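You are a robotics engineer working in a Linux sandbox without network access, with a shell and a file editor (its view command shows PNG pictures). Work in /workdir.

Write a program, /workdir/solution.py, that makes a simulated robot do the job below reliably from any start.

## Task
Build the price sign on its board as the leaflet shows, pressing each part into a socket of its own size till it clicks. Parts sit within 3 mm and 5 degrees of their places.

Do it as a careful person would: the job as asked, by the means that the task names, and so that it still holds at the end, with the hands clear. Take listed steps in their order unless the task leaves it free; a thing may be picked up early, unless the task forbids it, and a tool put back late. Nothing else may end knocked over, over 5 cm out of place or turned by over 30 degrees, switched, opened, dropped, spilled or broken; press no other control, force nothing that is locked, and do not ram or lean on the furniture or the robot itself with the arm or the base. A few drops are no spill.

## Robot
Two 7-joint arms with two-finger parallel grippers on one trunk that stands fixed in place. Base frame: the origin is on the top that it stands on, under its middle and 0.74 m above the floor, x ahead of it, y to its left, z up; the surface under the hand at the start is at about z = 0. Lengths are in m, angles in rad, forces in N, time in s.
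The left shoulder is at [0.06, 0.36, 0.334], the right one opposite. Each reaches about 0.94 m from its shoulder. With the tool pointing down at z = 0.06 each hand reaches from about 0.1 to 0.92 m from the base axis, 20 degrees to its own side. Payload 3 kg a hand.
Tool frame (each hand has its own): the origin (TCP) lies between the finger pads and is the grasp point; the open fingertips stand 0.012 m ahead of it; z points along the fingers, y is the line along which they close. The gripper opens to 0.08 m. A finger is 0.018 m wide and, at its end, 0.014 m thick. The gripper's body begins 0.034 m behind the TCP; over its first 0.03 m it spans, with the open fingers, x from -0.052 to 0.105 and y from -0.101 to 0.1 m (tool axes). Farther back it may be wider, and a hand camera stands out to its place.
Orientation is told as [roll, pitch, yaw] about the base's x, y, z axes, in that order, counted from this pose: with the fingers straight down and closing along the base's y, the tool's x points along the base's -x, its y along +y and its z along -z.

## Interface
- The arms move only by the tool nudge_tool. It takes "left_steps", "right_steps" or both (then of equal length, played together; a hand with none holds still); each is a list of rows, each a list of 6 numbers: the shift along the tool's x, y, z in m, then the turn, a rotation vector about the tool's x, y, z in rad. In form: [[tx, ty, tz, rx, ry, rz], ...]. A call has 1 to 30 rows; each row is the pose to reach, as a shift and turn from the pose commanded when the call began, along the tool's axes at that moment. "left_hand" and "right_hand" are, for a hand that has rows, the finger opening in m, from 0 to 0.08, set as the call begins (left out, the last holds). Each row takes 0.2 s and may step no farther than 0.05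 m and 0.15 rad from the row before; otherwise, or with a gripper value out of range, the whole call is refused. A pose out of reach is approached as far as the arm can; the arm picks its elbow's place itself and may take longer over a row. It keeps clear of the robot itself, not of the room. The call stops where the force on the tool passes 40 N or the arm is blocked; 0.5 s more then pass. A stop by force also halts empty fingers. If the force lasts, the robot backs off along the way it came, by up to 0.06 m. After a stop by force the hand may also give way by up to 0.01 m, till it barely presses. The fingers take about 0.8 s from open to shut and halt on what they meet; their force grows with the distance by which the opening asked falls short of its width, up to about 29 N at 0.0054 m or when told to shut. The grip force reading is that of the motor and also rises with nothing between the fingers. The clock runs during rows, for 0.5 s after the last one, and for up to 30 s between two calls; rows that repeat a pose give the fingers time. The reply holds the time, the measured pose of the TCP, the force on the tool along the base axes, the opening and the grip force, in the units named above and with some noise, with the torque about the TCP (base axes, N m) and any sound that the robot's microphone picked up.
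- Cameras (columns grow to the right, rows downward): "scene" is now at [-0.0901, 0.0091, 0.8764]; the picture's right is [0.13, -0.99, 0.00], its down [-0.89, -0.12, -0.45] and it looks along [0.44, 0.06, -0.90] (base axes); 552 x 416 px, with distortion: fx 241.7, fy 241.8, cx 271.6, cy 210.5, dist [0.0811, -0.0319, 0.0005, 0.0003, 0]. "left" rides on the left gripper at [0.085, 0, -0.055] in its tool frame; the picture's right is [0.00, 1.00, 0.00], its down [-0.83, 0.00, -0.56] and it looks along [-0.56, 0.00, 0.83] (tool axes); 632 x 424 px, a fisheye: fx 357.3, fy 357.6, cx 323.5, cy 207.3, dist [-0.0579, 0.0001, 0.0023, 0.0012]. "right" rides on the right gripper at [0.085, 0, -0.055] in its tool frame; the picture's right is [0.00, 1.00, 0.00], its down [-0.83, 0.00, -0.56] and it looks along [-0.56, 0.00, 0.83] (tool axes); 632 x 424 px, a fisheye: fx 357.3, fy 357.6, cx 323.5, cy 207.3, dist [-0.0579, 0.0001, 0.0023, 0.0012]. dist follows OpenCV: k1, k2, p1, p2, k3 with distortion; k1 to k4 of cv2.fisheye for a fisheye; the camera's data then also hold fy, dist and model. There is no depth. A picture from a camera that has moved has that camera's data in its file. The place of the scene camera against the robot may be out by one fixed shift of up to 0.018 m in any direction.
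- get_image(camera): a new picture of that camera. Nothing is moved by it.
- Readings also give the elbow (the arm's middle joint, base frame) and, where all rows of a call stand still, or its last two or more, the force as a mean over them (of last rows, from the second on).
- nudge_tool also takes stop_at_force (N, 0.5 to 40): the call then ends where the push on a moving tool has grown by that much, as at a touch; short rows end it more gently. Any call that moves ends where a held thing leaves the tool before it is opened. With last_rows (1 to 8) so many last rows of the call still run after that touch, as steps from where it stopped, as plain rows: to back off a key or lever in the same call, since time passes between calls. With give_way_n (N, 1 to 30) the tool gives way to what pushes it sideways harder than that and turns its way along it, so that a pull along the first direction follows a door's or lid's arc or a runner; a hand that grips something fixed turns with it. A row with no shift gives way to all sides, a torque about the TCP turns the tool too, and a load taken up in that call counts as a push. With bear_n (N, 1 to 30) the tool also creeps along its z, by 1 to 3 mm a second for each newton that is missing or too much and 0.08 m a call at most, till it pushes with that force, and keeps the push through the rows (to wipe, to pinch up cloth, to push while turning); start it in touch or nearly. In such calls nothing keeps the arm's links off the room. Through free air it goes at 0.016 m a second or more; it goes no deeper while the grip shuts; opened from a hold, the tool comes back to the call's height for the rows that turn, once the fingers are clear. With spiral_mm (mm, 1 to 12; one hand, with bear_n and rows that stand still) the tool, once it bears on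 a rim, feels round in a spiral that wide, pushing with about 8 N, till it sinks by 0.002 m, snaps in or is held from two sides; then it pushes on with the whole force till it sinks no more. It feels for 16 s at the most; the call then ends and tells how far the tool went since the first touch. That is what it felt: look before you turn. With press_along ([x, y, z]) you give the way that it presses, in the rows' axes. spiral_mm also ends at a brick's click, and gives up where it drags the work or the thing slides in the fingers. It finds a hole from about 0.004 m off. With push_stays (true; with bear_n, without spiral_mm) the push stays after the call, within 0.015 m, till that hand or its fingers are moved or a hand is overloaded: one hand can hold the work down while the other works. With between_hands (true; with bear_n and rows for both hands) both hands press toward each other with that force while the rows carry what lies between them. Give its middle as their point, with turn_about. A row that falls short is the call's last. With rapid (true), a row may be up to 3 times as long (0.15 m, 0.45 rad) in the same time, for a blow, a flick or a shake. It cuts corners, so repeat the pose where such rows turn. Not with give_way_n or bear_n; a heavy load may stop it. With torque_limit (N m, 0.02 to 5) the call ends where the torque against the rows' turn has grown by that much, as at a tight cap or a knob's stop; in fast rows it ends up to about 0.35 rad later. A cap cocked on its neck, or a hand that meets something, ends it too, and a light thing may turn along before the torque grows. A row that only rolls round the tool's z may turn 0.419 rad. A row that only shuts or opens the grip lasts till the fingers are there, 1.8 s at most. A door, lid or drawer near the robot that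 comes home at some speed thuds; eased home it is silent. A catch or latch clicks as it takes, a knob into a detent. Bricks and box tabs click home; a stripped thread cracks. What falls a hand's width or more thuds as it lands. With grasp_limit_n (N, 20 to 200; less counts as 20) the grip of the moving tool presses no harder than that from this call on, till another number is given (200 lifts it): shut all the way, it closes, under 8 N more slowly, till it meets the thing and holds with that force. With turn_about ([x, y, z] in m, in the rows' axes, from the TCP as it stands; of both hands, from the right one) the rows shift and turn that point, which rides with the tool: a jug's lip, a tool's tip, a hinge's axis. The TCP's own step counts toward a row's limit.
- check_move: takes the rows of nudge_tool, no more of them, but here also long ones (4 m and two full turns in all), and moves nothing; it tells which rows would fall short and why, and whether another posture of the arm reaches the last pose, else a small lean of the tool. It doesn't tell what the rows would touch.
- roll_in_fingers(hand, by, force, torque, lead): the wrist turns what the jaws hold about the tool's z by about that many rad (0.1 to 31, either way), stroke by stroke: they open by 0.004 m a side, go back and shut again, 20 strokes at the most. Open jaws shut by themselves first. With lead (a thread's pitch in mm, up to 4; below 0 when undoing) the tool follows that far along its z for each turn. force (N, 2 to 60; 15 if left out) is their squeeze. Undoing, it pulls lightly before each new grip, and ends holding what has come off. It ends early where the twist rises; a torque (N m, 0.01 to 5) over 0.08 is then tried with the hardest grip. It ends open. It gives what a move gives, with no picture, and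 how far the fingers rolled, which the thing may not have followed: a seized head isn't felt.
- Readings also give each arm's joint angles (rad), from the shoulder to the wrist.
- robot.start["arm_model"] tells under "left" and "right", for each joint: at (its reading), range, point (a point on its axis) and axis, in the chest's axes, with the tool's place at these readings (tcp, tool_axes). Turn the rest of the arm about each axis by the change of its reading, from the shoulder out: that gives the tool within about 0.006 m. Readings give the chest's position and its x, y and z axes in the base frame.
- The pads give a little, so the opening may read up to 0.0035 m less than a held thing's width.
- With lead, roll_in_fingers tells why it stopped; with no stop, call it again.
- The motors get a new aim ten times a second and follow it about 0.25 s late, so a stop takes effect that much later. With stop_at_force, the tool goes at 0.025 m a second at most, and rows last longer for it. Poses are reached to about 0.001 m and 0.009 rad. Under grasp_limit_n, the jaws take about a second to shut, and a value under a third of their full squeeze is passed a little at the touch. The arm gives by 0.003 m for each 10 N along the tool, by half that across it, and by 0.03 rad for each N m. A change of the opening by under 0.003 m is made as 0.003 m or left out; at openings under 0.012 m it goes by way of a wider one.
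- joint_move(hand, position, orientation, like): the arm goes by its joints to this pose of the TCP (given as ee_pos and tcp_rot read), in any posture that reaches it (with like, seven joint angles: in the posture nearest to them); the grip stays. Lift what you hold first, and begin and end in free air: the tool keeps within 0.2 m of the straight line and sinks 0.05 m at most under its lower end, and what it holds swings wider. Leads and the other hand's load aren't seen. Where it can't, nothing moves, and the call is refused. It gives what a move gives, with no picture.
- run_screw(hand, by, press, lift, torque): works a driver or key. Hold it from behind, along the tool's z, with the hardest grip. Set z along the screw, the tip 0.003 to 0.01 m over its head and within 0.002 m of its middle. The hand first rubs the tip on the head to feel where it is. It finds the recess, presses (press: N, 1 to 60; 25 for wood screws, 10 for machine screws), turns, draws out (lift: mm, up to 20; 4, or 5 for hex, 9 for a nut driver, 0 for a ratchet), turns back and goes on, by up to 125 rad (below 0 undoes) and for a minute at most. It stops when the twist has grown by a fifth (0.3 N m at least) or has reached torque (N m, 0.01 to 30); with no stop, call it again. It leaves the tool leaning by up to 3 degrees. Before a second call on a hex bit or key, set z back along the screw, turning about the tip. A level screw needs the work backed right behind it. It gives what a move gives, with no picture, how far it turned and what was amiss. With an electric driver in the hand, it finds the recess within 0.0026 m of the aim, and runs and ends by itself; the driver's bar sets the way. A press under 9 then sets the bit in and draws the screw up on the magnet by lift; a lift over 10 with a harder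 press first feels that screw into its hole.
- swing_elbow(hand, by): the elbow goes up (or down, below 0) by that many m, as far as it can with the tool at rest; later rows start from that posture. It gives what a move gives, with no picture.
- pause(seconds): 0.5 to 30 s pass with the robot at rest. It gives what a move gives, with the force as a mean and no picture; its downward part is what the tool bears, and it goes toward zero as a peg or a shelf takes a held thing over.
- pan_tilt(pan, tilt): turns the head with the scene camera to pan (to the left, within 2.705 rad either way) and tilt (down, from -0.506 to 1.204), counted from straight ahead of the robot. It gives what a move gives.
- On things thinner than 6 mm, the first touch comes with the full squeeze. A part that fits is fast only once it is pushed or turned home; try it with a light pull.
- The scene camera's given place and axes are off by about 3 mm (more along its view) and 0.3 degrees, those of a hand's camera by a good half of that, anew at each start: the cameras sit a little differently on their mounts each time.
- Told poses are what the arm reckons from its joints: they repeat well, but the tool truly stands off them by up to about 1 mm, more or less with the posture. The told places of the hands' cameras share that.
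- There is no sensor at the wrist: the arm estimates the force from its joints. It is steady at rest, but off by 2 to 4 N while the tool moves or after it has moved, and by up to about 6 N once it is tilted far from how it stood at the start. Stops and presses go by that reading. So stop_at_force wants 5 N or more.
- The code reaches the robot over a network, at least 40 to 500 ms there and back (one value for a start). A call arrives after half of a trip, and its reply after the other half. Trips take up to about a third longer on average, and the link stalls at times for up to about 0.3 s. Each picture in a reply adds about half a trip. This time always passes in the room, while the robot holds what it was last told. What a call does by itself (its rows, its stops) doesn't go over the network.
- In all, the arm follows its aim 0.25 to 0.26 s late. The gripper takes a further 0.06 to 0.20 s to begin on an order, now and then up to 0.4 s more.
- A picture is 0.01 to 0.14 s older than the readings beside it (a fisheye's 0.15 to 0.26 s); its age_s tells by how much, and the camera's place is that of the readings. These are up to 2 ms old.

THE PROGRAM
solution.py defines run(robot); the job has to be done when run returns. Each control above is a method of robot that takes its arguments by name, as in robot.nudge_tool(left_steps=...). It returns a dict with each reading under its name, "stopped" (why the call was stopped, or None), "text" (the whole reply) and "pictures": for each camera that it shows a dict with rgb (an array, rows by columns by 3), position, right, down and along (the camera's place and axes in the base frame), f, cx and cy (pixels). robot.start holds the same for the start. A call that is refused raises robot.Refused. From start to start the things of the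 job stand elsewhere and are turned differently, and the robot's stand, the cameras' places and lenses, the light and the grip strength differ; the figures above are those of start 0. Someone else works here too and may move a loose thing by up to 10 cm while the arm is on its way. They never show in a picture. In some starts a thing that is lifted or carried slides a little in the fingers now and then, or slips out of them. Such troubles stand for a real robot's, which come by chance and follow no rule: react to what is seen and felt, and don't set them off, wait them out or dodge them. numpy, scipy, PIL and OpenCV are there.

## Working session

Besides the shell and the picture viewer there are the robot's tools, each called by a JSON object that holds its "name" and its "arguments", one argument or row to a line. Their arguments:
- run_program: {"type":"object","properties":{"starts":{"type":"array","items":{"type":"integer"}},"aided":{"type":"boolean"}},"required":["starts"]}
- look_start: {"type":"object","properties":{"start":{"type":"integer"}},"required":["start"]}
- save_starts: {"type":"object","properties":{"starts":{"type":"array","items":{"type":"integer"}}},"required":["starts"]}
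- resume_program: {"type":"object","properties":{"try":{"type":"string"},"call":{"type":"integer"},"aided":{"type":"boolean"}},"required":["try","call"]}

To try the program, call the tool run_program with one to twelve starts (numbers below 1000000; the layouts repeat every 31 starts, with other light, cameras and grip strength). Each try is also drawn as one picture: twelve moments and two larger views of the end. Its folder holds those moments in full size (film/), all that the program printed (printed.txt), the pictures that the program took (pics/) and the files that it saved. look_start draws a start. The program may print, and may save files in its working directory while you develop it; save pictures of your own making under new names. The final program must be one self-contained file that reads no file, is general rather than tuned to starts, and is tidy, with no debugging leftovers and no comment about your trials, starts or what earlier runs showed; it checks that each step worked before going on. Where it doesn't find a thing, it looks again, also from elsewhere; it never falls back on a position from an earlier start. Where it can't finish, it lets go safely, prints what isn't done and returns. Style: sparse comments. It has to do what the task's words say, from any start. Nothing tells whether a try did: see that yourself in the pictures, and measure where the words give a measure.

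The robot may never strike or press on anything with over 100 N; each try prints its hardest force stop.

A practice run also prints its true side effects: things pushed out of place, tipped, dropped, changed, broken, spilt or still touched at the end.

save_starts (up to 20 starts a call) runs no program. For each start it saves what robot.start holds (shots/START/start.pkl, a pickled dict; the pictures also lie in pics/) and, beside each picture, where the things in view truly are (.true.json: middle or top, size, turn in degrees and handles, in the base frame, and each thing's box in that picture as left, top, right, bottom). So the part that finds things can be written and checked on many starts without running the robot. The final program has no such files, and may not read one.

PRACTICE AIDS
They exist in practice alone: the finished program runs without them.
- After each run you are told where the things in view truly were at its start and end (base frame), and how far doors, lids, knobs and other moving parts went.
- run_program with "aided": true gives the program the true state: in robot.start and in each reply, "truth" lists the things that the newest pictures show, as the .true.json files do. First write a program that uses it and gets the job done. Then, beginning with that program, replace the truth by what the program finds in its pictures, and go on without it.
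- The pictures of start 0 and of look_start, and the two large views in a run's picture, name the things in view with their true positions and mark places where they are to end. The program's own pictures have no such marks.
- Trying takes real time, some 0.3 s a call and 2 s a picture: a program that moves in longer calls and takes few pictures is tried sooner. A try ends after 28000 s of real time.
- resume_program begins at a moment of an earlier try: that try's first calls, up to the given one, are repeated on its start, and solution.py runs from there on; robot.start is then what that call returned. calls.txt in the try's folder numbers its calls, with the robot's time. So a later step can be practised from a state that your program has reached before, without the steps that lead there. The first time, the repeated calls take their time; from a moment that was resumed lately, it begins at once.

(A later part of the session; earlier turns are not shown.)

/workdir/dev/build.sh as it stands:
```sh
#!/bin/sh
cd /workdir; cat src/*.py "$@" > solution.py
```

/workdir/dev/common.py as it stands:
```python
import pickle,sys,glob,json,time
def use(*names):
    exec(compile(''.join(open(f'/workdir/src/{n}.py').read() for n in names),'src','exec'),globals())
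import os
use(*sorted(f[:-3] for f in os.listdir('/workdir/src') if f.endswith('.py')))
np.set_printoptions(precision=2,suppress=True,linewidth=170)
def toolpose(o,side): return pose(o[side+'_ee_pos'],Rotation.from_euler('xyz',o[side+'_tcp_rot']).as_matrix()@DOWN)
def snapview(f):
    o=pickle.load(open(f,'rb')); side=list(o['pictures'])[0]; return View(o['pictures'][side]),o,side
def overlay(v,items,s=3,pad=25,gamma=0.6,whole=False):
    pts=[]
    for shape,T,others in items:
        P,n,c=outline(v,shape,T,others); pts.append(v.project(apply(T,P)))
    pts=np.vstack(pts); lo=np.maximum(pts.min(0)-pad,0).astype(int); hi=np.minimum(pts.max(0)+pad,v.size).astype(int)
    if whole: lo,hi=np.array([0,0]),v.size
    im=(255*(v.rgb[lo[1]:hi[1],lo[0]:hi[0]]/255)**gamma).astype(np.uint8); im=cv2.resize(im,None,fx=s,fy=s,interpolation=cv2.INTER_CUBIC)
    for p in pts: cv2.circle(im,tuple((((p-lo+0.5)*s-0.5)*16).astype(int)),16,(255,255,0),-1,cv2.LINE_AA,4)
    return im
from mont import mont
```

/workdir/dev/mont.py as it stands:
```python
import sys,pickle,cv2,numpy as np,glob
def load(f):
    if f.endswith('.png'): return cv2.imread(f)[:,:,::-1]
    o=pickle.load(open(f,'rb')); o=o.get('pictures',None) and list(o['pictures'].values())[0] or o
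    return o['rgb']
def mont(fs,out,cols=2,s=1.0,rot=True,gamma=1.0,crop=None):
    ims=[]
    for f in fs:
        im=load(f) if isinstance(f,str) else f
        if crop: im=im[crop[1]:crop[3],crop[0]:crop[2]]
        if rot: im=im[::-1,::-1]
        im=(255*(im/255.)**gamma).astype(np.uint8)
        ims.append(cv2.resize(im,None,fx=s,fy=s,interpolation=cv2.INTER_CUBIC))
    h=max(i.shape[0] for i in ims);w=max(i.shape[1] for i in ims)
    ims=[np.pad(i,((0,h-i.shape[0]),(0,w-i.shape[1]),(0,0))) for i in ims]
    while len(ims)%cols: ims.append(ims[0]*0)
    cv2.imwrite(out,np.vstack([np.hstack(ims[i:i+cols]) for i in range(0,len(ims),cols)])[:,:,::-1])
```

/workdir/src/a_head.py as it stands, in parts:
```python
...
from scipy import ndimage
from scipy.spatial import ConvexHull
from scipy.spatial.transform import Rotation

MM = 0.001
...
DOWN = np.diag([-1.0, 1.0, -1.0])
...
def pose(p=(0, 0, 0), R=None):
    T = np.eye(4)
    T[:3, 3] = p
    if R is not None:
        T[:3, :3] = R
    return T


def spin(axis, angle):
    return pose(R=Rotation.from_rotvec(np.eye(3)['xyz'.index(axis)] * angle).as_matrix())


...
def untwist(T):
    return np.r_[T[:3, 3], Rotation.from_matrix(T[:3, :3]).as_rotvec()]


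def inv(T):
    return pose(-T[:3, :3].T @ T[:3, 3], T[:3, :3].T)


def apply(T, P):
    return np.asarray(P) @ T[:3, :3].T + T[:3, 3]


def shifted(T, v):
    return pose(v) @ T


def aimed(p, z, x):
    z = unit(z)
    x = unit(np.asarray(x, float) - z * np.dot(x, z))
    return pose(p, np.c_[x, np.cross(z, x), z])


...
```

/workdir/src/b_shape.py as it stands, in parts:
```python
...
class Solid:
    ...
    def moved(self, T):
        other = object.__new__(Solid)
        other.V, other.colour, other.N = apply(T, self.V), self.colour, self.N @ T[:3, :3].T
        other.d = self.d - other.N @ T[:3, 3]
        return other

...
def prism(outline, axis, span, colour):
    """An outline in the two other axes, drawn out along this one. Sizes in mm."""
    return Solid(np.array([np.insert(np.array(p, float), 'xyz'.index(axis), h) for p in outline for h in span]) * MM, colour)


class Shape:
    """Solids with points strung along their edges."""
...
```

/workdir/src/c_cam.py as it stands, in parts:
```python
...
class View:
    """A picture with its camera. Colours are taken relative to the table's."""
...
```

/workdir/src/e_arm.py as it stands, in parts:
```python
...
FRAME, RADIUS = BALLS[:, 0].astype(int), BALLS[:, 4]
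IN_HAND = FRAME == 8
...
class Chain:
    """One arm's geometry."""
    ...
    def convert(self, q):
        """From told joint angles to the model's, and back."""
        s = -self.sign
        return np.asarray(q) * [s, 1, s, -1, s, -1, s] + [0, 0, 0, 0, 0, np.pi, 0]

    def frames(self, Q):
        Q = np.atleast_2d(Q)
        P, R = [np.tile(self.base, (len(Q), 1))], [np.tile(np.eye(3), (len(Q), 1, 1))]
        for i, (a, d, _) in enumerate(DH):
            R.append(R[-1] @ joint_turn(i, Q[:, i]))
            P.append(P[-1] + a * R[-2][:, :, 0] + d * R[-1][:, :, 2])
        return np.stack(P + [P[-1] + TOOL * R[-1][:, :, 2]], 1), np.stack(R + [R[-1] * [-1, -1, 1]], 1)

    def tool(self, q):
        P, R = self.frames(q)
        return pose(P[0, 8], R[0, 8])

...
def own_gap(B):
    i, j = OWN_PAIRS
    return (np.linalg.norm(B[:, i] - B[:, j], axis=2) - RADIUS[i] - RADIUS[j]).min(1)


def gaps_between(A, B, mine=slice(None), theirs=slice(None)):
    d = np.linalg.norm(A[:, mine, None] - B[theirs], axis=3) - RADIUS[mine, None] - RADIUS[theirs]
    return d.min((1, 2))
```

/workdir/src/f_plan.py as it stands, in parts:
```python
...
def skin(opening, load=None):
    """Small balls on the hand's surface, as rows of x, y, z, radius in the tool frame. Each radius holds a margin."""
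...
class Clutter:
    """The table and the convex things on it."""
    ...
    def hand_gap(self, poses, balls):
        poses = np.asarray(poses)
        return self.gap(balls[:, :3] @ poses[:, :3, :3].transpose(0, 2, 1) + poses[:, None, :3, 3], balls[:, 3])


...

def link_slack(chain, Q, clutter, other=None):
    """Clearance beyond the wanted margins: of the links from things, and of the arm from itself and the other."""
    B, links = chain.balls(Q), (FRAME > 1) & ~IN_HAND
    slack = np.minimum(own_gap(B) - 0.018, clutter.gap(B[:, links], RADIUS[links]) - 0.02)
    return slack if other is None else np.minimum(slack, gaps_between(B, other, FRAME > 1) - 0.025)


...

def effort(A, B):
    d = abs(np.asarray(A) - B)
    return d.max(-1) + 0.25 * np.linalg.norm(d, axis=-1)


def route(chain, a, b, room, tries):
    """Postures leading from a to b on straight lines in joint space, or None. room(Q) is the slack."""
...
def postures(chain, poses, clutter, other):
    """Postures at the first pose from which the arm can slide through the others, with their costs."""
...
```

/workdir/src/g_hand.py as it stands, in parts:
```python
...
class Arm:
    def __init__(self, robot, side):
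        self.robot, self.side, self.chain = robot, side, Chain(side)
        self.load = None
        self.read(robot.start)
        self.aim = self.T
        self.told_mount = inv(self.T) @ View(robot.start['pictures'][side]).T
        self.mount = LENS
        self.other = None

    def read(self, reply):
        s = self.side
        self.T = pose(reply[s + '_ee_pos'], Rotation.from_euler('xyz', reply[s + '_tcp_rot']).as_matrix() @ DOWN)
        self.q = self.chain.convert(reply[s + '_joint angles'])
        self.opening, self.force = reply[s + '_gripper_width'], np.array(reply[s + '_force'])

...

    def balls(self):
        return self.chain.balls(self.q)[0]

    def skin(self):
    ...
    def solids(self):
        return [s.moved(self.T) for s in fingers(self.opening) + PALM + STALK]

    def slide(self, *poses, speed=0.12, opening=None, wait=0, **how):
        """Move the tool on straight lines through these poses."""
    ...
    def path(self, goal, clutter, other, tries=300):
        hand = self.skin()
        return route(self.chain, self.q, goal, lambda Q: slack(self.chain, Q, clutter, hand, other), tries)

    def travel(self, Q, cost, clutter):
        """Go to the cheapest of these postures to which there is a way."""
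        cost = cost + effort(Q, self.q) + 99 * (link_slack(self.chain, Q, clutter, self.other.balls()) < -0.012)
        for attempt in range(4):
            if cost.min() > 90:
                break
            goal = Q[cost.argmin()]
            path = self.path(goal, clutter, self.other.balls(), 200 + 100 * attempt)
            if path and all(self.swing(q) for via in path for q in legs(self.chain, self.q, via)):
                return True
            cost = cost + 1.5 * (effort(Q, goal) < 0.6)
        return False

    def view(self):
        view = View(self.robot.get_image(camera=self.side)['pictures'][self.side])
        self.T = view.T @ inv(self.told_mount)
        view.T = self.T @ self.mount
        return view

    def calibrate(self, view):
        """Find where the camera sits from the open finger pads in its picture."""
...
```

```bash
cd /workdir; python - <<'EOF'
s=open('src/a_head.py').read()
s=s.replace("from scipy.spatial import ConvexHull\n","from scipy.spatial import ConvexHull\nfrom scipy.spatial.distance import cdist\n")
open('src/a_head.py','w').write(s)
s=open('src/e_arm.py').read()
a=s.index("def gaps_between")
s=s[:a]+'''def gaps_between(P, radius, balls):
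    """For each set of balls in P, the least gap to these others, given as rows of x, y, z, radius."""
    d = (cdist(P.reshape(-1, 3), balls[:, :3]) - balls[:, 3]).min(1)
    return (d.reshape(P.shape[:2]) - radius).min(1)
'''
open('src/e_arm.py','w').write(s)
s=open('src/f_plan.py').read()
a=s.index("def link_slack"); b=s.index("def effort")
s=s[:a]+'''Body = namedtuple('Body', 'links hand')


def body(chain, q, hand):
    return Body(np.c_[chain.balls(q)[0], RADIUS][~IN_HAND], np.c_[apply(chain.tool(q), hand[:, :3]), hand[:, 3]])


def link_slack(chain, Q, clutter, other):
    """Clearance beyond the wanted margins: of the links from things, and of the arm from itself and the other."""
    B, links = chain.balls(Q), (FRAME > 1) & ~IN_HAND
    slack = np.minimum(own_gap(B) - 0.018, clutter.gap(B[:, links], RADIUS[links]) - 0.02)
    if other is not None:
        slack = np.minimum(slack, gaps_between(B[:, FRAME > 1], RADIUS[FRAME > 1], other.links) - 0.02)
        slack = np.minimum(slack, gaps_between(B[:, links], RADIUS[links], other.hand) - 0.02)
    return slack


def slack(chain, Q, clutter, hand, other):
    P, R = chain.frames(Q)
    H = hand[:, :3] @ R[:, 8].transpose(0, 2, 1) + P[:, 8:]
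    gap = clutter.gap(H, hand[:, 3])
    near = np.linalg.norm(P[:, 8] - other.hand[:, :3].mean(0), axis=1) < 0.3
    if near.any():
        gap[near] = np.minimum(gap[near], gaps_between(H[near], hand[:, 3], other.hand))
    return np.minimum(link_slack(chain, Q, clutter, other), gap - 0.015)


'''+s[b:]
open('src/f_plan.py','w').write(s)
s=open('src/g_hand.py').read()
s=s.replace('''    def balls(self):
        return self.chain.balls(self.q)[0]
''','''    def body(self):
        return body(self.chain, self.q, self.skin())
''').replace("self.other.balls()","self.other.body()")
open('src/g_hand.py','w').write(s)
EOF
cat > dev/probe1.py <<'EOF'


import pickle, time
np.set_printoptions(precision=2, suppress=True, linewidth=170)
Held = namedtuple('Held', 'kind T')
COUNT = [0]
def keep(v, tag):
    pickle.dump(dict(pic=v.pic, T=v.T), open(f'v{COUNT[0]:03d}_{tag}.pkl', 'wb')); COUNT[0] += 1
    return v
def tell(tag, arm, o):
    ex = [l for l in o['text'].split('\n') if not l.startswith(('time', 'left_', 'right_', 'chest', 'head', 'left joints', 'right joints'))]
    print(f"{o['time']:.1f} {tag}: p", arm.T[:3, 3] * 1e3, 'off', untwist(inv(arm.aim) @ arm.T) * 1e3, 'F', arm.force, 'w', round(arm.opening * 1e3, 1), o[arm.side + '_finger_force'], o['stopped'], ex)
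def run(robot):
    L, R = Arm(robot, 'left'), Arm(robot, 'right'); L.other, R.other = R, L
    board = pose([0.325, 0, RIM]) @ spin('z', -np.pi / 2)
    fixed = [box((-160, 65), 100, (0, 1000), 'x'), prism([(530, 0), (700, 250), (800, 250), (800, 0)], 'y', (-1500, 1500), 'x'), box(240, 195, (-24, 12), 'x').moved(board)]
    cl = Clutter(fixed)
    def goto(arm, *poses):
        t = time.time(); Q, c = postures(arm.chain, poses, cl, None); ok = len(Q) and arm.travel(Q, c, cl)
        print('goto', arm.side, ok, arm.q, round(time.time() - t, 1)); assert ok
    def down(p, yaw=0): return pose(p) @ spin('z', yaw) @ pose(R=DOWN)
    goto(R, down([0.35, -0.4, 0.3])); goto(L, down([0.35, 0.4, 0.3]))
    for a in (L, R): print(a.calibrate(a.view()), untwist(inv(LENS) @ a.mount) * 1e3)
    def cam(eye, at, right): return aimed(eye, np.array(at) - eye, right) @ inv(LENS)
    goto(R, cam([0.27, -0.02, 0.2], [0, 0, 0.03], [0, -1, 0])); keep(R.view(), 'pole')
    goto(R, cam([0.08, -0.17, 0.22], [0.0, 0, 0.05], [-1, 0, 0])); keep(R.view(), 'pole')
    goto(R, cam([0.15, -0.2, 0.5], [0.0, 0, 0.45], [-1, -0.7, 0])); keep(R.view(), 'pole')
    goto(R, cam([0.45, -0.38, 0.25], [0.62, -0.15, 0.1], [-1, 0.7, 0])); keep(R.view(), 'leaf')
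    rims = Shape(RIMS, 2 * MM, above=-3 * MM)
    for yaw in (0, 1.57, 3.1):
        goto(R, down([0.325, 0, 0.11], yaw))
        for k in range(2):
            v = keep(R.view(), 'board'); f = fit(v, rims, board, [3e-3] * 3 + [0.01] * 3, reaches=(10, 6, 4, 2, 2)); print('board', untwist(inv(board) @ f.T) * 1e3, round(f.score, 2), R.T[:3, 3] * 1e3)
    goto(R, down([0.35, -0.3, 0.25]))
    for kd, c, yaw, sock, off in ((0, [0.303, 0.183, 0.007], 23, 0, (0, 0)), (1, [0.382, 0.187, 0.007], 152, 0, (0.001, 0.001)), (5, [0.424, 0.275, 0.007], -74, 0, (0, 0))):
        kind = KINDS[kd]
        goto(L, down(np.array(c) + [-0.0, 0, 0.1])); v = keep(L.view(), 'look')
        lie = lambda a: pose(c) @ spin('z', np.radians(yaw + a)) @ spin('x', np.pi / 2) @ pose([0, 0, -0.009])
        f = max((fit(v, kind.shape, lie(a), [3e-3, 3e-3, 3e-4, 1e-4, 1e-4, 0.05], frame=pose(c), reaches=(12, 8, 5, 3, 2)) for a in (0, 90, 180, 270)), key=lambda f: f.score)
        print('look', f.score, apply(f.T, kind.middle) * 1e3)
        GA = aimed([0, 0.014 - kind.width / 2, -0.004], [0, -1, 0], [0, 0, -1]); back = pose([0, 0, -0.05])
        goto(L, f.T @ GA @ back, f.T @ GA)
        o = L.slide(opening=kind.length + 0.008); v = keep(L.view(), 'hover')
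        f = fit(v, kind.shape, f.T, [3e-3, 3e-3, 3e-4, 1e-4, 1e-4, 0.05], L.solids(), frame=pose(c)); print('hover', f.score, apply(f.T, kind.middle) * 1e3)
        tell('down', L, L.slide(f.T @ GA @ pose([0, 0, -0.015]), f.T @ GA))
        tell('shut', L, L.slide(opening=0, wait=6))
        L.load = Held(kind, inv(L.T) @ f.T)
        tell('lift', L, L.slide(shifted(L.aim, [0, 0, 0.05])))
        v = keep(L.view(), 'held'); g = fit(v, kind.shape, L.T @ L.load.T, [2e-3] * 3 + [0.05] * 3, L.solids()); print('held', g.score, g.count, untwist(inv(L.T @ L.load.T) @ g.T) * 1e3)
        W = pose([0.38, 0.1, 0.15]) @ spin('z', -0.6) @ spin('x', np.pi / 4 - 0.3); GB = aimed([0, 0, 0.021], [0, 0, -1], [1, 0, 0])
        goto(L, W @ GA); R.slide(opening=kind.waist + 0.01); goto(R, W @ GB @ pose([0, 0, -0.04]), W @ GB)
        v = keep(R.view(), 'offer'); P = L.T @ L.load.T
        g = fit(v, kind.shape, P, [2e-3] * 3 + [0.03] * 3, L.solids() + R.solids()); print('offer', g.score, g.count, untwist(inv(P) @ g.T) * 1e3, g.spread * 1e3)
        tell('reach', R, R.slide(g.T @ GB, speed=0.06))
        tell('take', R, o := R.slide(opening=0, wait=4)); tell('  giver', L, o)
        R.load = Held(kind, inv(R.T) @ g.T); L.load = None
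        tell('let go', L, o := L.slide(opening=kind.foot[0] + 0.012, wait=2)); tell('  taker', R, o)
        tell('away', R, R.slide(R.aim @ pose([0, 0, -0.04])))
        v = keep(R.view(), 'taken'); g = fit(v, kind.shape, R.T @ R.load.T, [2e-3, 3e-4, 2e-3, 0.01, 0.05, 0.01], R.solids() + L.solids()); print('taken', g.score, g.count, untwist(inv(R.T @ R.load.T) @ g.T) * 1e3, g.spread * 1e3)
        R.load = Held(kind, inv(R.T) @ g.T)
        goto(L, down([0.35, 0.35, 0.2]))
        S = board @ kind.sockets[sock]
        if (S @ GB)[0, 0] > 0.5: S = S @ spin('z', np.pi)
        goto(R, shifted(S @ inv(R.load.T), [0, 0, 0.035]), S @ inv(R.load.T))
        for h in (0.009, None):
            v = keep(R.view(), 'over'); held = kind.shape.at(R.T @ R.load.T)
            f = fit(v, rims, board, [3e-3] * 3 + [0.01] * 3, R.solids() + held); print('board', untwist(inv(board) @ f.T) * 1e3, round(f.score, 2))
            g = fit(v, kind.shape, R.T @ R.load.T, [2e-3, 3e-4, 2e-3, 0.01, 0.05, 0.01], R.solids() + [PLATE.moved(f.T)]); print('in hand', g.score, g.count, untwist(inv(R.T @ R.load.T) @ g.T) * 1e3, g.spread * 1e3)
            R.load = Held(kind, inv(R.T) @ g.T); S2 = f.T @ inv(board) @ S @ pose([*off, 0])
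            if h: tell('near', R, R.slide(shifted(S2 @ inv(R.load.T), [0, 0, h]), speed=0.06))
        print('miss', untwist(inv(S2) @ R.T @ R.load.T) * 1e3)
        for dz in (0.007, 0.004, 0.002, 0.0, -0.001, -0.002, -0.003, -0.004, -0.005, -0.006, -0.008):
            o = R.slide(shifted(S2 @ inv(R.load.T), [0, 0, dz]), wait=2); tell(f'press {dz}', R, o); print('    at', untwist(inv(S2) @ R.T @ R.load.T) * 1e3)
            if R.force[2] > 28 or o['stopped']: break
        tell('ease', R, R.slide(shifted(S2 @ inv(R.load.T), [0, 0, 0]), wait=2))
        tell('pull', R, R.slide(shifted(S2 @ inv(R.load.T), [0, 0, 0.0015]), wait=2))
        tell('ease', R, R.slide(shifted(S2 @ inv(R.load.T), [0, 0, 0]), wait=2))
        tell('open', R, R.slide(opening=kind.waist + 0.008, wait=2)); R.load = None
        tell('up', R, R.slide(shifted(R.aim, [0, 0, 0.05])))
        v = keep(R.view(), 'done'); f = fit(v, rims, board, [3e-3] * 3 + [0.01] * 3, R.solids() + kind.shape.at(S))
        g = fit(v, kind.shape, f.T @ inv(board) @ S, [1e-3, 1e-3, 3e-3, 0.05, 0.05, 0.02], R.solids() + [PLATE.moved(f.T)]); print('seat', g.score, untwist(inv(f.T @ inv(board) @ S) @ g.T) * 1e3)
        goto(R, down([0.35, -0.2, 0.2]))
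    R.slide(opening=0); goto(R, down([0.3, -0.2, 0.05]))
    tell('touch', R, R.slide(down([0.27, -0.2, 0.016]), wait=2))
    for z in (0.014, 0.013, 0.012, 0.011, 0.010, 0.009): tell(f'z {z}', R, R.slide(down([0.27, -0.2, z]), wait=2))
    R.slide(down([0.3, -0.2, 0.15]))
EOF
dev/build.sh dev/probe1.py; python -c "import solution"
```

```text
(no output)
```

{"name": "run_program", "arguments": {
  "starts": [3],
  "aided": true
}}

```text
start 3: the program crashed; ended at 9 s after 7 calls; force stops 0; side effects: none; picture: runs/008_start3/film.png
truly, at the start (base frame, m): sign board middle [0.325, 0.0, 0.012], turned -90.0 degrees; short red bar middle [0.15, 0.197, 0.007], turned -42.0 degrees; short red bar middle [0.319, 0.316, 0.007], turned -122.0 degrees; short red bar middle [0.303, 0.183, 0.007], turned 23.0 degrees; long red bar middle [0.487, 0.026, 0.007], turned 0.0 degrees; long red bar middle [0.562, 0.274, 0.007], turned -69.0 degrees; long red bar middle [0.435, 0.34, 0.007], turned -58.0 degrees; long red bar middle [0.382, 0.187, 0.007], turned 152.0 degrees; short green bar middle [0.463, -0.042, 0.006], turned -167.0 degrees; short green bar middle [0.316, -0.158, 0.006], turned -161.0 degrees; short green bar middle [0.415, -0.349, 0.006], turned -83.0 degrees; long green bar middle [0.18, -0.174, 0.006], turned 103.0 degrees; long green bar middle [0.49, -0.113, 0.006], turned 78.0 degrees; long green bar middle [0.313, -0.291, 0.006], turned -32.0 degrees; long green bar middle [0.368, -0.212, 0.006], turned -79.0 degrees; yellow dot middle [0.424, 0.275, 0.007], turned -74.0 degrees
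truly, at the end (base frame, m): sign board middle [0.325, 0.0, 0.012], turned -90.0 degrees; short red bar middle [0.15, 0.197, 0.007], turned -42.0 degrees; short red bar middle [0.319, 0.316, 0.007], turned -122.0 degrees; short red bar middle [0.303, 0.183, 0.007], turned 23.0 degrees; long red bar middle [0.487, 0.026, 0.007], turned 0.0 degrees; long red bar middle [0.562, 0.274, 0.007], turned -69.0 degrees; long red bar middle [0.435, 0.34, 0.007], turned -58.0 degrees; long red bar middle [0.382, 0.187, 0.007], turned 152.0 degrees; short green bar middle [0.463, -0.042, 0.006], turned -167.0 degrees; short green bar middle [0.316, -0.158, 0.006], turned -161.0 degrees; short green bar middle [0.415, -0.349, 0.006], turned -83.0 degrees; long green bar middle [0.18, -0.174, 0.006], turned 103.0 degrees; long green bar middle [0.49, -0.113, 0.006], turned 78.0 degrees; long green bar middle [0.313, -0.291, 0.006], turned -32.0 degrees; long green bar middle [0.368, -0.212, 0.006], turned -79.0 degrees; yellow dot middle [0.424, 0.275, 0.007], turned -74.0 degrees
goto right True [-0.1  -0.82 -0.04 -2.87 -0.03  2.05 -0.11] 1.5
goto left True [-0.07 -0.84  0.21 -2.87  0.18  2.04 -0.01] 2.7
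True [ 0.86 -0.23  2.48 -0.01 -0.12 -0.35]
True [-2.27 -1.84  1.28  0.03  0.28  0.64]
goto right True [-0.74  0.94  1.7  -2.71 -0.71  2.22 -1.46] 4.4
goto right 0 [-0.74  0.94  1.7  -2.71 -0.71  2.22 -1.46] 0.0
Traceback (most recent call last):
  File "solution.py", line 703, in run
    goto(R, cam([0.08, -0.17, 0.22], [0.0, 0, 0.05], [-1, 0, 0])); keep(R.view(), 'pole')
    ~~~~^^^^^^^^^^^^^^^^^^^^^^^^^^^^^^^^^^^^^^^^^^^^^^^^^^^^^^^^^
  File "solution.py", line 697, in goto
    print('goto', arm.side, ok, arm.q, round(time.time() - t, 1)); assert ok
                                                                          ^^
AssertionError
```

```bash
cd /workdir; python - <<'EOF'
s=open('dev/probe1.py').read()
a=s.index("    def cam(eye"); b=s.index("    rims = ")
s=s[:a]+'''    def cam(arm, eye, at, tag):
        out = [postures(arm.chain, [T], cl, arm.other.body()) for T in (aimed(eye, np.array(at) - eye, [0.3, 0.2, 1]) @ spin('z', a) @ inv(LENS) for a in np.arange(0, 6.2, 0.4)) if cl.hand_gap([T], arm.skin())[0] > 0.02]
        ok = out and sum(len(o[1]) for o in out) and arm.travel(np.vstack([o[0] for o in out]), np.concatenate([o[1] for o in out]), cl)
        print('cam', tag, ok)
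        if ok: keep(arm.view(), tag)
    cam(R, [0.27, -0.02, 0.2], [0, 0, 0.03], 'pole')
    cam(R, [0.13, -0.17, 0.22], [0.0, 0, 0.03], 'pole')
    cam(R, [0.2, -0.15, 0.5], [0.0, 0, 0.45], 'pole')
    cam(R, [0.45, -0.38, 0.25], [0.62, -0.15, 0.1], 'leaf')
    cam(R, [0.3, 0, 0.25], [0.6, 0, 0.1], 'leaf')
'''+s[b:]
open('dev/probe1.py','w').write(s)
EOF
dev/build.sh dev/probe1.py; python -c "import solution"
```

```text
(no output)
```

{"name": "run_program", "arguments": {
  "starts": [3],
  "aided": true
}}

```text
start 3: the program crashed; ended at 39 s after 31 calls; force stops 0; side effects: none; picture: runs/009_start3/film.png
truly, at the start (base frame, m): sign board middle [0.325, 0.0, 0.012], turned -90.0 degrees; short red bar middle [0.15, 0.197, 0.007], turned -42.0 degrees; short red bar middle [0.319, 0.316, 0.007], turned -122.0 degrees; short red bar middle [0.303, 0.183, 0.007], turned 23.0 degrees; long red bar middle [0.487, 0.026, 0.007], turned 0.0 degrees; long red bar middle [0.562, 0.274, 0.007], turned -69.0 degrees; long red bar middle [0.435, 0.34, 0.007], turned -58.0 degrees; long red bar middle [0.382, 0.187, 0.007], turned 152.0 degrees; short green bar middle [0.463, -0.042, 0.006], turned -167.0 degrees; short green bar middle [0.316, -0.158, 0.006], turned -161.0 degrees; short green bar middle [0.415, -0.349, 0.006], turned -83.0 degrees; long green bar middle [0.18, -0.174, 0.006], turned 103.0 degrees; long green bar middle [0.49, -0.113, 0.006], turned 78.0 degrees; long green bar middle [0.313, -0.291, 0.006], turned -32.0 degrees; long green bar middle [0.368, -0.212, 0.006], turned -79.0 degrees; yellow dot middle [0.424, 0.275, 0.007], turned -74.0 degrees
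truly, at the end (base frame, m): sign board middle [0.325, 0.0, 0.012], turned -90.0 degrees; short red bar middle [0.15, 0.197, 0.007], turned -42.0 degrees; short red bar middle [0.319, 0.316, 0.007], turned -122.0 degrees; short red bar middle [0.303, 0.183, 0.007], turned 23.0 degrees; long red bar middle [0.487, 0.026, 0.007], turned 0.0 degrees; long red bar middle [0.562, 0.274, 0.007], turned -69.0 degrees; long red bar middle [0.435, 0.34, 0.007], turned -58.0 degrees; long red bar middle [0.382, 0.187, 0.007], turned 152.0 degrees; short green bar middle [0.463, -0.042, 0.006], turned -167.0 degrees; short green bar middle [0.316, -0.158, 0.006], turned -161.0 degrees; short green bar middle [0.415, -0.349, 0.006], turned -83.0 degrees; long green bar middle [0.18, -0.174, 0.006], turned 103.0 degrees; long green bar middle [0.49, -0.113, 0.006], turned 78.0 degrees; long green bar middle [0.313, -0.291, 0.006], turned -32.0 degrees; long green bar middle [0.368, -0.212, 0.006], turned -79.0 degrees; yellow dot middle [0.424, 0.275, 0.007], turned -74.0 degrees
goto right True [-0.1  -0.82 -0.04 -2.87 -0.03  2.05 -0.11] 1.4
goto left True [-0.07 -0.84  0.21 -2.87  0.18  2.04 -0.01] 2.3
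True [ 0.86 -0.24  2.48 -0.01 -0.12 -0.34]
True [-2.27 -1.84  1.28  0.03  0.28  0.63]
cam pole True
cam pole True
cam pole True
cam leaf True
cam leaf True
goto right True [ 1.46  0.17 -0.49 -2.57  0.18  2.71  0.81] 2.2
board [ 0.31 -0.23 -0.55  3.13  1.98  5.34] 0.96 [324.56  -0.59 110.  ]
board [ 0.42 -0.26 -0.65  3.52  0.72  6.22] 0.95 [324.56  -0.49 110.  ]
goto right True [ 0.64  0.15  0.28 -2.58 -0.1   2.72 -0.57] 2.2
board [-2.19  0.86 -0.59  3.81  1.75  5.02] 0.95 [325.73   1.68 109.87]
board [-2.19  0.71 -0.64  3.48  2.33  6.6 ] 0.94 [325.71   1.68 109.87]
goto right True [-0.34  0.45  1.17 -2.52 -0.81  2.56 -1.59] 1.9
board [-3.44 -2.39 -0.8  -5.14  1.73  4.11] 0.94 [324.02   3.3  109.38]
board [-3.37 -2.16 -0.71 -3.8   2.25  6.79] 0.94 [323.9    3.26 109.31]
goto right True [-0.4  -0.87  0.67 -2.92  0.58  2.09 -0.24] 2.9
goto left False [ 0.85  0.4  -1.08 -2.66  0.93  2.2  -1.21] 4.8
Traceback (most recent call last):
  File "solution.py", line 719, in run
    goto(L, down(np.array(c) + [-0.0, 0, 0.1])); v = keep(L.view(), 'look')
    ~~~~^^^^^^^^^^^^^^^^^^^^^^^^^^^^^^^^^^^^^^^
  File "solution.py", line 697, in goto
    print('goto', arm.side, ok, arm.q, round(time.time() - t, 1)); assert ok
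                                                                          ^^
AssertionError
```

```bash
cd /workdir; cut -c1-260 runs/009_start3/calls.txt | tail -16; python - <<'EOF'
import sys; sys.path.insert(0,'dev')
from common import *
def kv(f):
    d=pickle.load(open(f,'rb')); return View(d['pic'],d['T'])
fs=sorted(glob.glob('runs/009_start3/v*.pkl')); 
mont([kv(f).pic['rgb'] for f in fs[:6]],'dev/m0.png',3,1,rot=False,gamma=0.7)
for f in fs[5:]: print(kv(f).pic['age_s'])
EOF
```

```text
12 15.5 s get_image
13 18.4 s joint_move
14 20.4 s joint_move
15 20.6 s get_image
16 22.8 s joint_move
17 23.0 s get_image
18 23.5 s get_image
19 26.5 s joint_move
20 26.6 s get_image
21 27.1 s get_image
22 29.9 s joint_move
23 30.1 s get_image
24 30.6 s get_image
25 33.9 s joint_move
26 36.8 s joint_move
27 38.3 s joint_move
0.234
0.228
0.244
0.234
0.25
0.243
```

View /workdir/dev/m0.png

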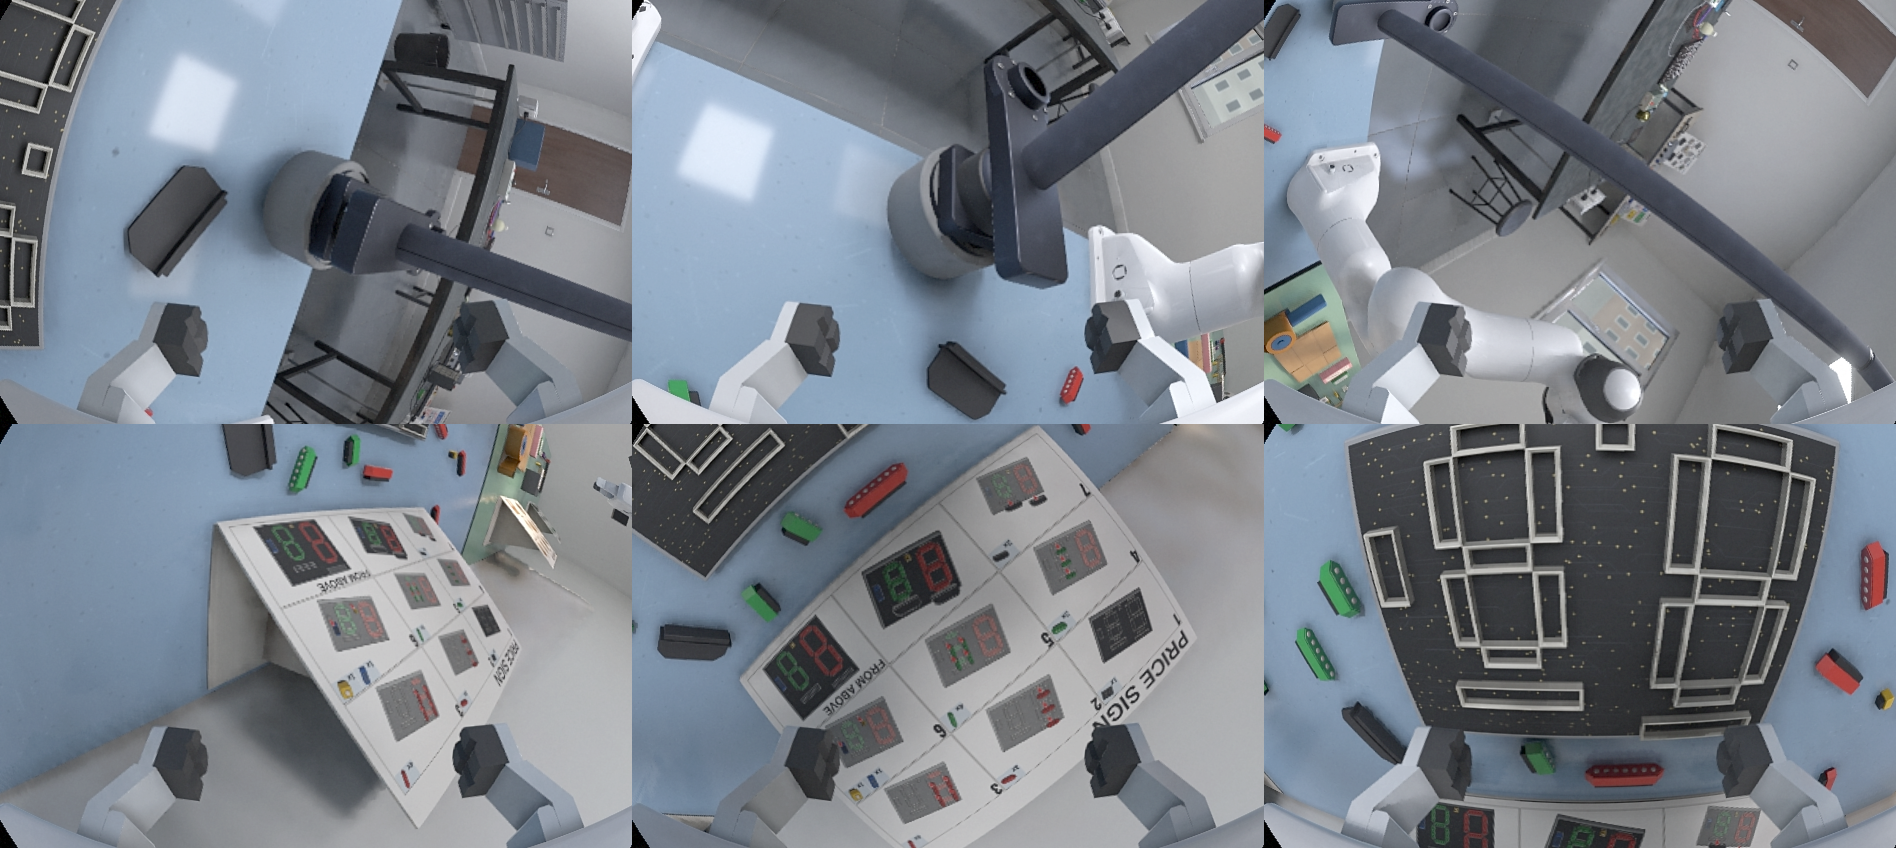

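```bash
cd /workdir; python - <<'EOF'
s=open('src/g_hand.py').read()
s=s.replace("""        self.told_mount = inv(self.T) @ View(robot.start['pictures'][side]).T
""","")
s=s.replace("""        view = View(self.robot.get_image(camera=self.side)['pictures'][self.side])
        self.T = view.T @ inv(self.told_mount)
        view.T = self.T @ self.mount
        return view
""","""        return View(self.robot.get_image(camera=self.side)['pictures'][self.side], self.T @ self.mount)
""")
open('src/g_hand.py','w').write(s)
EOF
cat > dev/t.py <<'EOF'
from common import *
board = pose([0.325, 0, RIM]) @ spin('z', -np.pi / 2)
fixed = [box((-160, 65), 100, (0, 1000), 'x'), prism([(530, 0), (700, 250), (800, 250), (800, 0)], 'y', (-1500, 1500), 'x'), box(240, 195, (-24, 12), 'x').moved(board)]
cl = Clutter(fixed); L,R=Chain('left'),Chain('right')
q0=np.array([-0.07,-0.84,0.21,-2.87,0.18,2.04,-0.01]); other=body(R,np.array([-0.4,-0.87,0.67,-2.92,0.58,2.09,-0.24]),skin(0.08))
Q,c=postures(L,[pose([0.303,0.183,0.107],DOWN)],cl,None); c=c+effort(Q,q0); i=np.argsort(c)
for k in i[:12]: print(Q[k],c[k],own_gap(L.balls(Q[k]))*1e3,slack(L,Q[k:k+1],cl,skin(0.08),other)*1e3)
print(route(L,q0,Q[i[0]],lambda Q:slack(L,Q,cl,skin(0.08),other),200))
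EOF
python dev/t.py; ls runs/009_start3/film
```

```text
[-1.77 -0.65  1.48 -2.93  1.22  2.44 -1.43] 3.7536415973832007 [57.52] [39.52]
[-1.8  -0.86  1.54 -2.91  1.35  2.25 -1.5 ] 3.7538534251604556 [61.94] [43.94]
[-1.73 -0.52  1.42 -2.94  1.11  2.56 -1.37] 3.783457992569505 [53.74] [35.74]
[-1.69 -0.44  1.35 -2.96  1.01  2.63 -1.3 ] 3.8453533644993807 [50.82] [32.82]
[-1.63 -0.37  1.27 -2.97  0.91  2.69 -1.24] 3.9536220439694163 [49.01] [31.01]
[ 1.35  0.86 -1.6  -2.91  1.35  2.25 -1.5 ] 3.9928304602757425 [61.94] [43.94]
[ 1.37  0.65 -1.66 -2.93  1.22  2.44 -1.43] 4.120149923270726 [57.52] [39.52]
[ 1.41  0.52 -1.72 -2.94  1.11  2.56 -1.37] 4.308606974216048 [53.74] [35.74]
[ 1.46  0.44 -1.79 -2.96  1.01  2.63 -1.3 ] 4.564728237894003 [50.82] [32.82]
[ 1.51  0.37 -1.87 -2.97  0.91  2.69 -1.24] 4.90580682391316 [49.01] [31.01]
[ 0.07  0.29 -0.83 -2.51 -2.67  3.62  1.98] 5.851583271380013 [129.14] [78.5]
[ 0.01  0.27 -0.75 -2.5  -2.72  3.61  2.04] 5.861890775858884 [128.19] [78.5]
[array([-1.77, -0.65,  1.48, -2.93,  1.22,  2.44, -1.43])]
00_0s.png
01_7s.png
02_7s.png
03_15s.png
04_20s.png
05_20s.png
06_26s.png
07_26s.png
08_34s.png
09_39s.png
10_39s.png
11_39s.png
```

```bash
cd /workdir; cat > dev/logged.py <<'EOF'


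import pickle, time
np.set_printoptions(precision=2, suppress=True, linewidth=190)
class Logged:
    def __init__(s, robot):
        s.r, s.start, s.Refused, s.n, s.t0, s.log = robot, robot.start, robot.Refused, 0, time.time(), open('log.txt', 'w', buffering=1)
    def __getattr__(s, name):
        def call(**a):
            side = a.get('hand') or a.get('camera') or ('left' if 'left_steps' in a else 'right')
            brief = {k: (f'{len(v)} rows to {np.array(v[-1]) * 1e3}' if k.endswith('steps') else np.round(Chain(side).convert(v), 2).tolist() if k == 'like' else np.round(v, 4).tolist() if k in ('position', 'orientation') else v) for k, v in a.items()}
            try: o = getattr(s.r, name)(**a)
            except s.Refused as e:
                print('REFUSED', name, brief, e, file=s.log); raise
            s.n += 1
            ex = [l for l in o['text'].split('\n') if not l.startswith(('time', 'left_', 'right_', 'chest', 'head', 'left joints', 'right joints', 'taken'))]
            more = '' if 'time' not in o or side == 'scene' else f"t={o['time']:.1f} p={np.array(o[side + '_ee_pos']) * 1e3} q={Chain(side).convert(o[side + '_joint angles'])} F={o[side + '_force']} w={o[side + '_gripper_width']} g={o[side + '_finger_force']}"
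            print(s.n, f'[{time.time() - s.t0:.0f}]', name, brief, '->', more, o['stopped'] or '', *ex, file=s.log)
            return o
        return call
EOF
sed -i 's/^def run(robot):/def run(robot):\n    robot = Logged(robot)/' dev/probe1.py
python - <<'EOF'
s=open('/workdir/dev/probe1.py').read()
a=s.index("    cam(R, [0.27"); b=s.index("    rims = ")
s=s[:a]+s[b:]
s=s.replace("for k in range(2):","for k in range(1):").replace("for yaw in (0, 1.57, 3.1):","for yaw in (3.1, 1.57):")
open('/workdir/dev/probe1.py','w').write(s)
EOF
dev/build.sh dev/logged.py dev/probe1.py; python -c "import solution"
```

```text
(no output)
```

{"name": "run_program", "arguments": {
  "starts": [3]
}}

```text
start 3: the program crashed; ended at 19 s after 15 calls; force stops 0; side effects: none; picture: runs/010_start3/film.png
truly, at the start (base frame, m): sign board middle [0.325, 0.0, 0.012], turned -90.0 degrees; short red bar middle [0.15, 0.197, 0.007], turned -42.0 degrees; short red bar middle [0.319, 0.316, 0.007], turned -122.0 degrees; short red bar middle [0.303, 0.183, 0.007], turned 23.0 degrees; long red bar middle [0.487, 0.026, 0.007], turned 0.0 degrees; long red bar middle [0.562, 0.274, 0.007], turned -69.0 degrees; long red bar middle [0.435, 0.34, 0.007], turned -58.0 degrees; long red bar middle [0.382, 0.187, 0.007], turned 152.0 degrees; short green bar middle [0.463, -0.042, 0.006], turned -167.0 degrees; short green bar middle [0.316, -0.158, 0.006], turned -161.0 degrees; short green bar middle [0.415, -0.349, 0.006], turned -83.0 degrees; long green bar middle [0.18, -0.174, 0.006], turned 103.0 degrees; long green bar middle [0.49, -0.113, 0.006], turned 78.0 degrees; long green bar middle [0.313, -0.291, 0.006], turned -32.0 degrees; long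 green bar middle [0.368, -0.212, 0.006], turned -79.0 degrees; yellow dot middle [0.424, 0.275, 0.007], turned -74.0 degrees
truly, at the end (base frame, m): sign board middle [0.325, 0.0, 0.012], turned -90.0 degrees; short red bar middle [0.15, 0.197, 0.007], turned -42.0 degrees; short red bar middle [0.319, 0.316, 0.007], turned -122.0 degrees; short red bar middle [0.303, 0.183, 0.007], turned 23.0 degrees; long red bar middle [0.487, 0.026, 0.007], turned 0.0 degrees; long red bar middle [0.562, 0.274, 0.007], turned -69.0 degrees; long red bar middle [0.435, 0.34, 0.007], turned -58.0 degrees; long red bar middle [0.382, 0.187, 0.007], turned 152.0 degrees; short green bar middle [0.463, -0.042, 0.006], turned -167.0 degrees; short green bar middle [0.316, -0.158, 0.006], turned -161.0 degrees; short green bar middle [0.415, -0.349, 0.006], turned -83.0 degrees; long green bar middle [0.18, -0.174, 0.006], turned 103.0 degrees; long green bar middle [0.49, -0.113, 0.006], turned 78.0 degrees; long green bar middle [0.313, -0.291, 0.006], turned -32.0 degrees; long green bar middle [0.368, -0.212, 0.006], turned -79.0 degrees; yellow dot middle [0.424, 0.275, 0.007], turned -74.0 degrees
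goto right True [-0.1  -0.82 -0.04 -2.87 -0.03  2.05 -0.11] 1.1
goto left True [-0.07 -0.83  0.21 -2.86  0.17  2.03 -0.01] 2.4
True [ 0.86 -0.24  2.48 -0.02 -0.12 -0.35]
True [-2.27 -1.83  1.28  0.02  0.3   0.67]
goto right True [-0.4   0.53  1.22 -2.51 -0.9   2.5  -1.54] 2.6
board [-0.6  -1.2  -0.6  -6.76  2.5   6.5 ] 0.94 [324.8   0.6 110. ]
goto right True [ 0.41  0.17  0.5  -2.57 -0.2   2.71 -0.49] 2.4
board [-0.69 -0.42 -0.31  1.19  3.85  6.83] 0.94 [325.1  -0.2 109.9]
goto right True [-0.12 -0.76  0.36 -2.94  0.31  2.2  -0.04] 2.3
goto left False [ 0.86  0.4  -1.09 -2.66  0.93  2.2  -1.21] 4.5
Traceback (most recent call last):
  File "solution.py", line 731, in run
    goto(L, down(np.array(c) + [-0.0, 0, 0.1])); v = keep(L.view(), 'look')
    ~~~~^^^^^^^^^^^^^^^^^^^^^^^^^^^^^^^^^^^^^^^
  File "solution.py", line 714, in goto
    print('goto', arm.side, ok, arm.q, round(time.time() - t, 1)); assert ok
                                                                          ^^
AssertionError
```

```bash
cd /workdir; d=$(ls -d runs/* | tail -1); tail -12 $d/log.txt | cut -c1-400
```

```text
4 [7] get_image {'camera': 'right'} ->  
5 [9] joint_move {'hand': 'right', 'position': [0.325, 0.0, 0.11], 'like': [-0.4, 0.54, 1.23, -2.51, -0.92, 2.49, -1.53], 'orientation': [0.0, 0.0, 3.1]} -> t=7.9 p=[324.8   0.6 110. ] q=[-0.4   0.53  1.22 -2.51 -0.9   2.5  -1.54] F=[1.8, -0.5, 0.0] w=0.0799 g=0.1 
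6 [11] get_image {'camera': 'right'} ->  
7 [14] joint_move {'hand': 'right', 'position': [0.325, 0.0, 0.11], 'like': [0.42, 0.17, 0.49, -2.57, -0.19, 2.72, -0.5], 'orientation': [0.0, 0.0, 1.57]} -> t=10.7 p=[325.1  -0.2 109.9] q=[ 0.41  0.17  0.5  -2.57 -0.2   2.71 -0.49] F=[0.4, 0.3, 0.1] w=0.0799 g=0.0 
8 [15] get_image {'camera': 'right'} ->  
9 [18] joint_move {'hand': 'right', 'position': [0.35, -0.3, 0.25], 'like': [-0.14, -0.76, 0.39, -2.94, 0.33, 2.19, -0.05], 'orientation': [0.0, 0.0, -0.0]} -> t=13.6 p=[ 350.  -299.6  249.8] q=[-0.12 -0.76  0.36 -2.94  0.31  2.2  -0.04] F=[1.6, 0.7, 0.8] w=0.0799 g=0.1 
REFUSED joint_move {'hand': 'left', 'position': [0.303, 0.183, 0.107], 'like': [-1.77, -0.65, 1.48, -2.93, 1.22, 2.44, -1.43], 'orientation': [-0.0, 0.0, -0.0]} it found no way there; nothing moved
10 [20] joint_move {'hand': 'left', 'position': [0.5006, 0.3533, 0.2054], 'like': [0.62, 0.02, -0.8, -2.4, 0.58, 2.07, -0.96], 'orientation': [0.5462, -0.0658, 0.3792]} -> t=16.3 p=[500.7 353.2 206. ] q=[ 0.48  0.02 -0.67 -2.4   0.58  2.07 -0.96] F=[0.6, -0.2, 1.2] w=0.0799 g=0.0 
11 [22] joint_move {'hand': 'left', 'position': [0.3723, 0.2992, 0.0631], 'like': [0.91, 0.44, -1.13, -2.65, 0.97, 2.16, -1.23], 'orientation': [0.4692, 0.1629, 0.1799]} -> t=17.9 p=[372.  298.8  63.4] q=[ 0.86  0.4  -1.09 -2.66  0.93  2.2  -1.21] F=[-0.3, -1.6, 0.2] w=0.0799 g=0.0 
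REFUSED joint_move {'hand': 'left', 'position': [0.303, 0.183, 0.107], 'like': [1.35, 0.86, -1.6, -2.91, 1.35, 2.25, -1.5], 'orientation': [-0.0, 0.0, 0.0]} it found no way there; nothing moved
REFUSED joint_move {'hand': 'left', 'position': [0.303, 0.183, 0.107], 'like': [1.46, 0.44, -1.79, -2.96, 1.01, 2.63, -1.3], 'orientation': [0.0, 0.0, -0.0]} it found no way there; nothing moved
REFUSED joint_move {'hand': 'left', 'position': [0.303, 0.183, 0.107], 'like': [-1.77, -0.65, 1.48, -2.93, 1.22, 2.44, -1.43], 'orientation': [-0.0, 0.0, -0.0]} it found no way there; nothing moved
```

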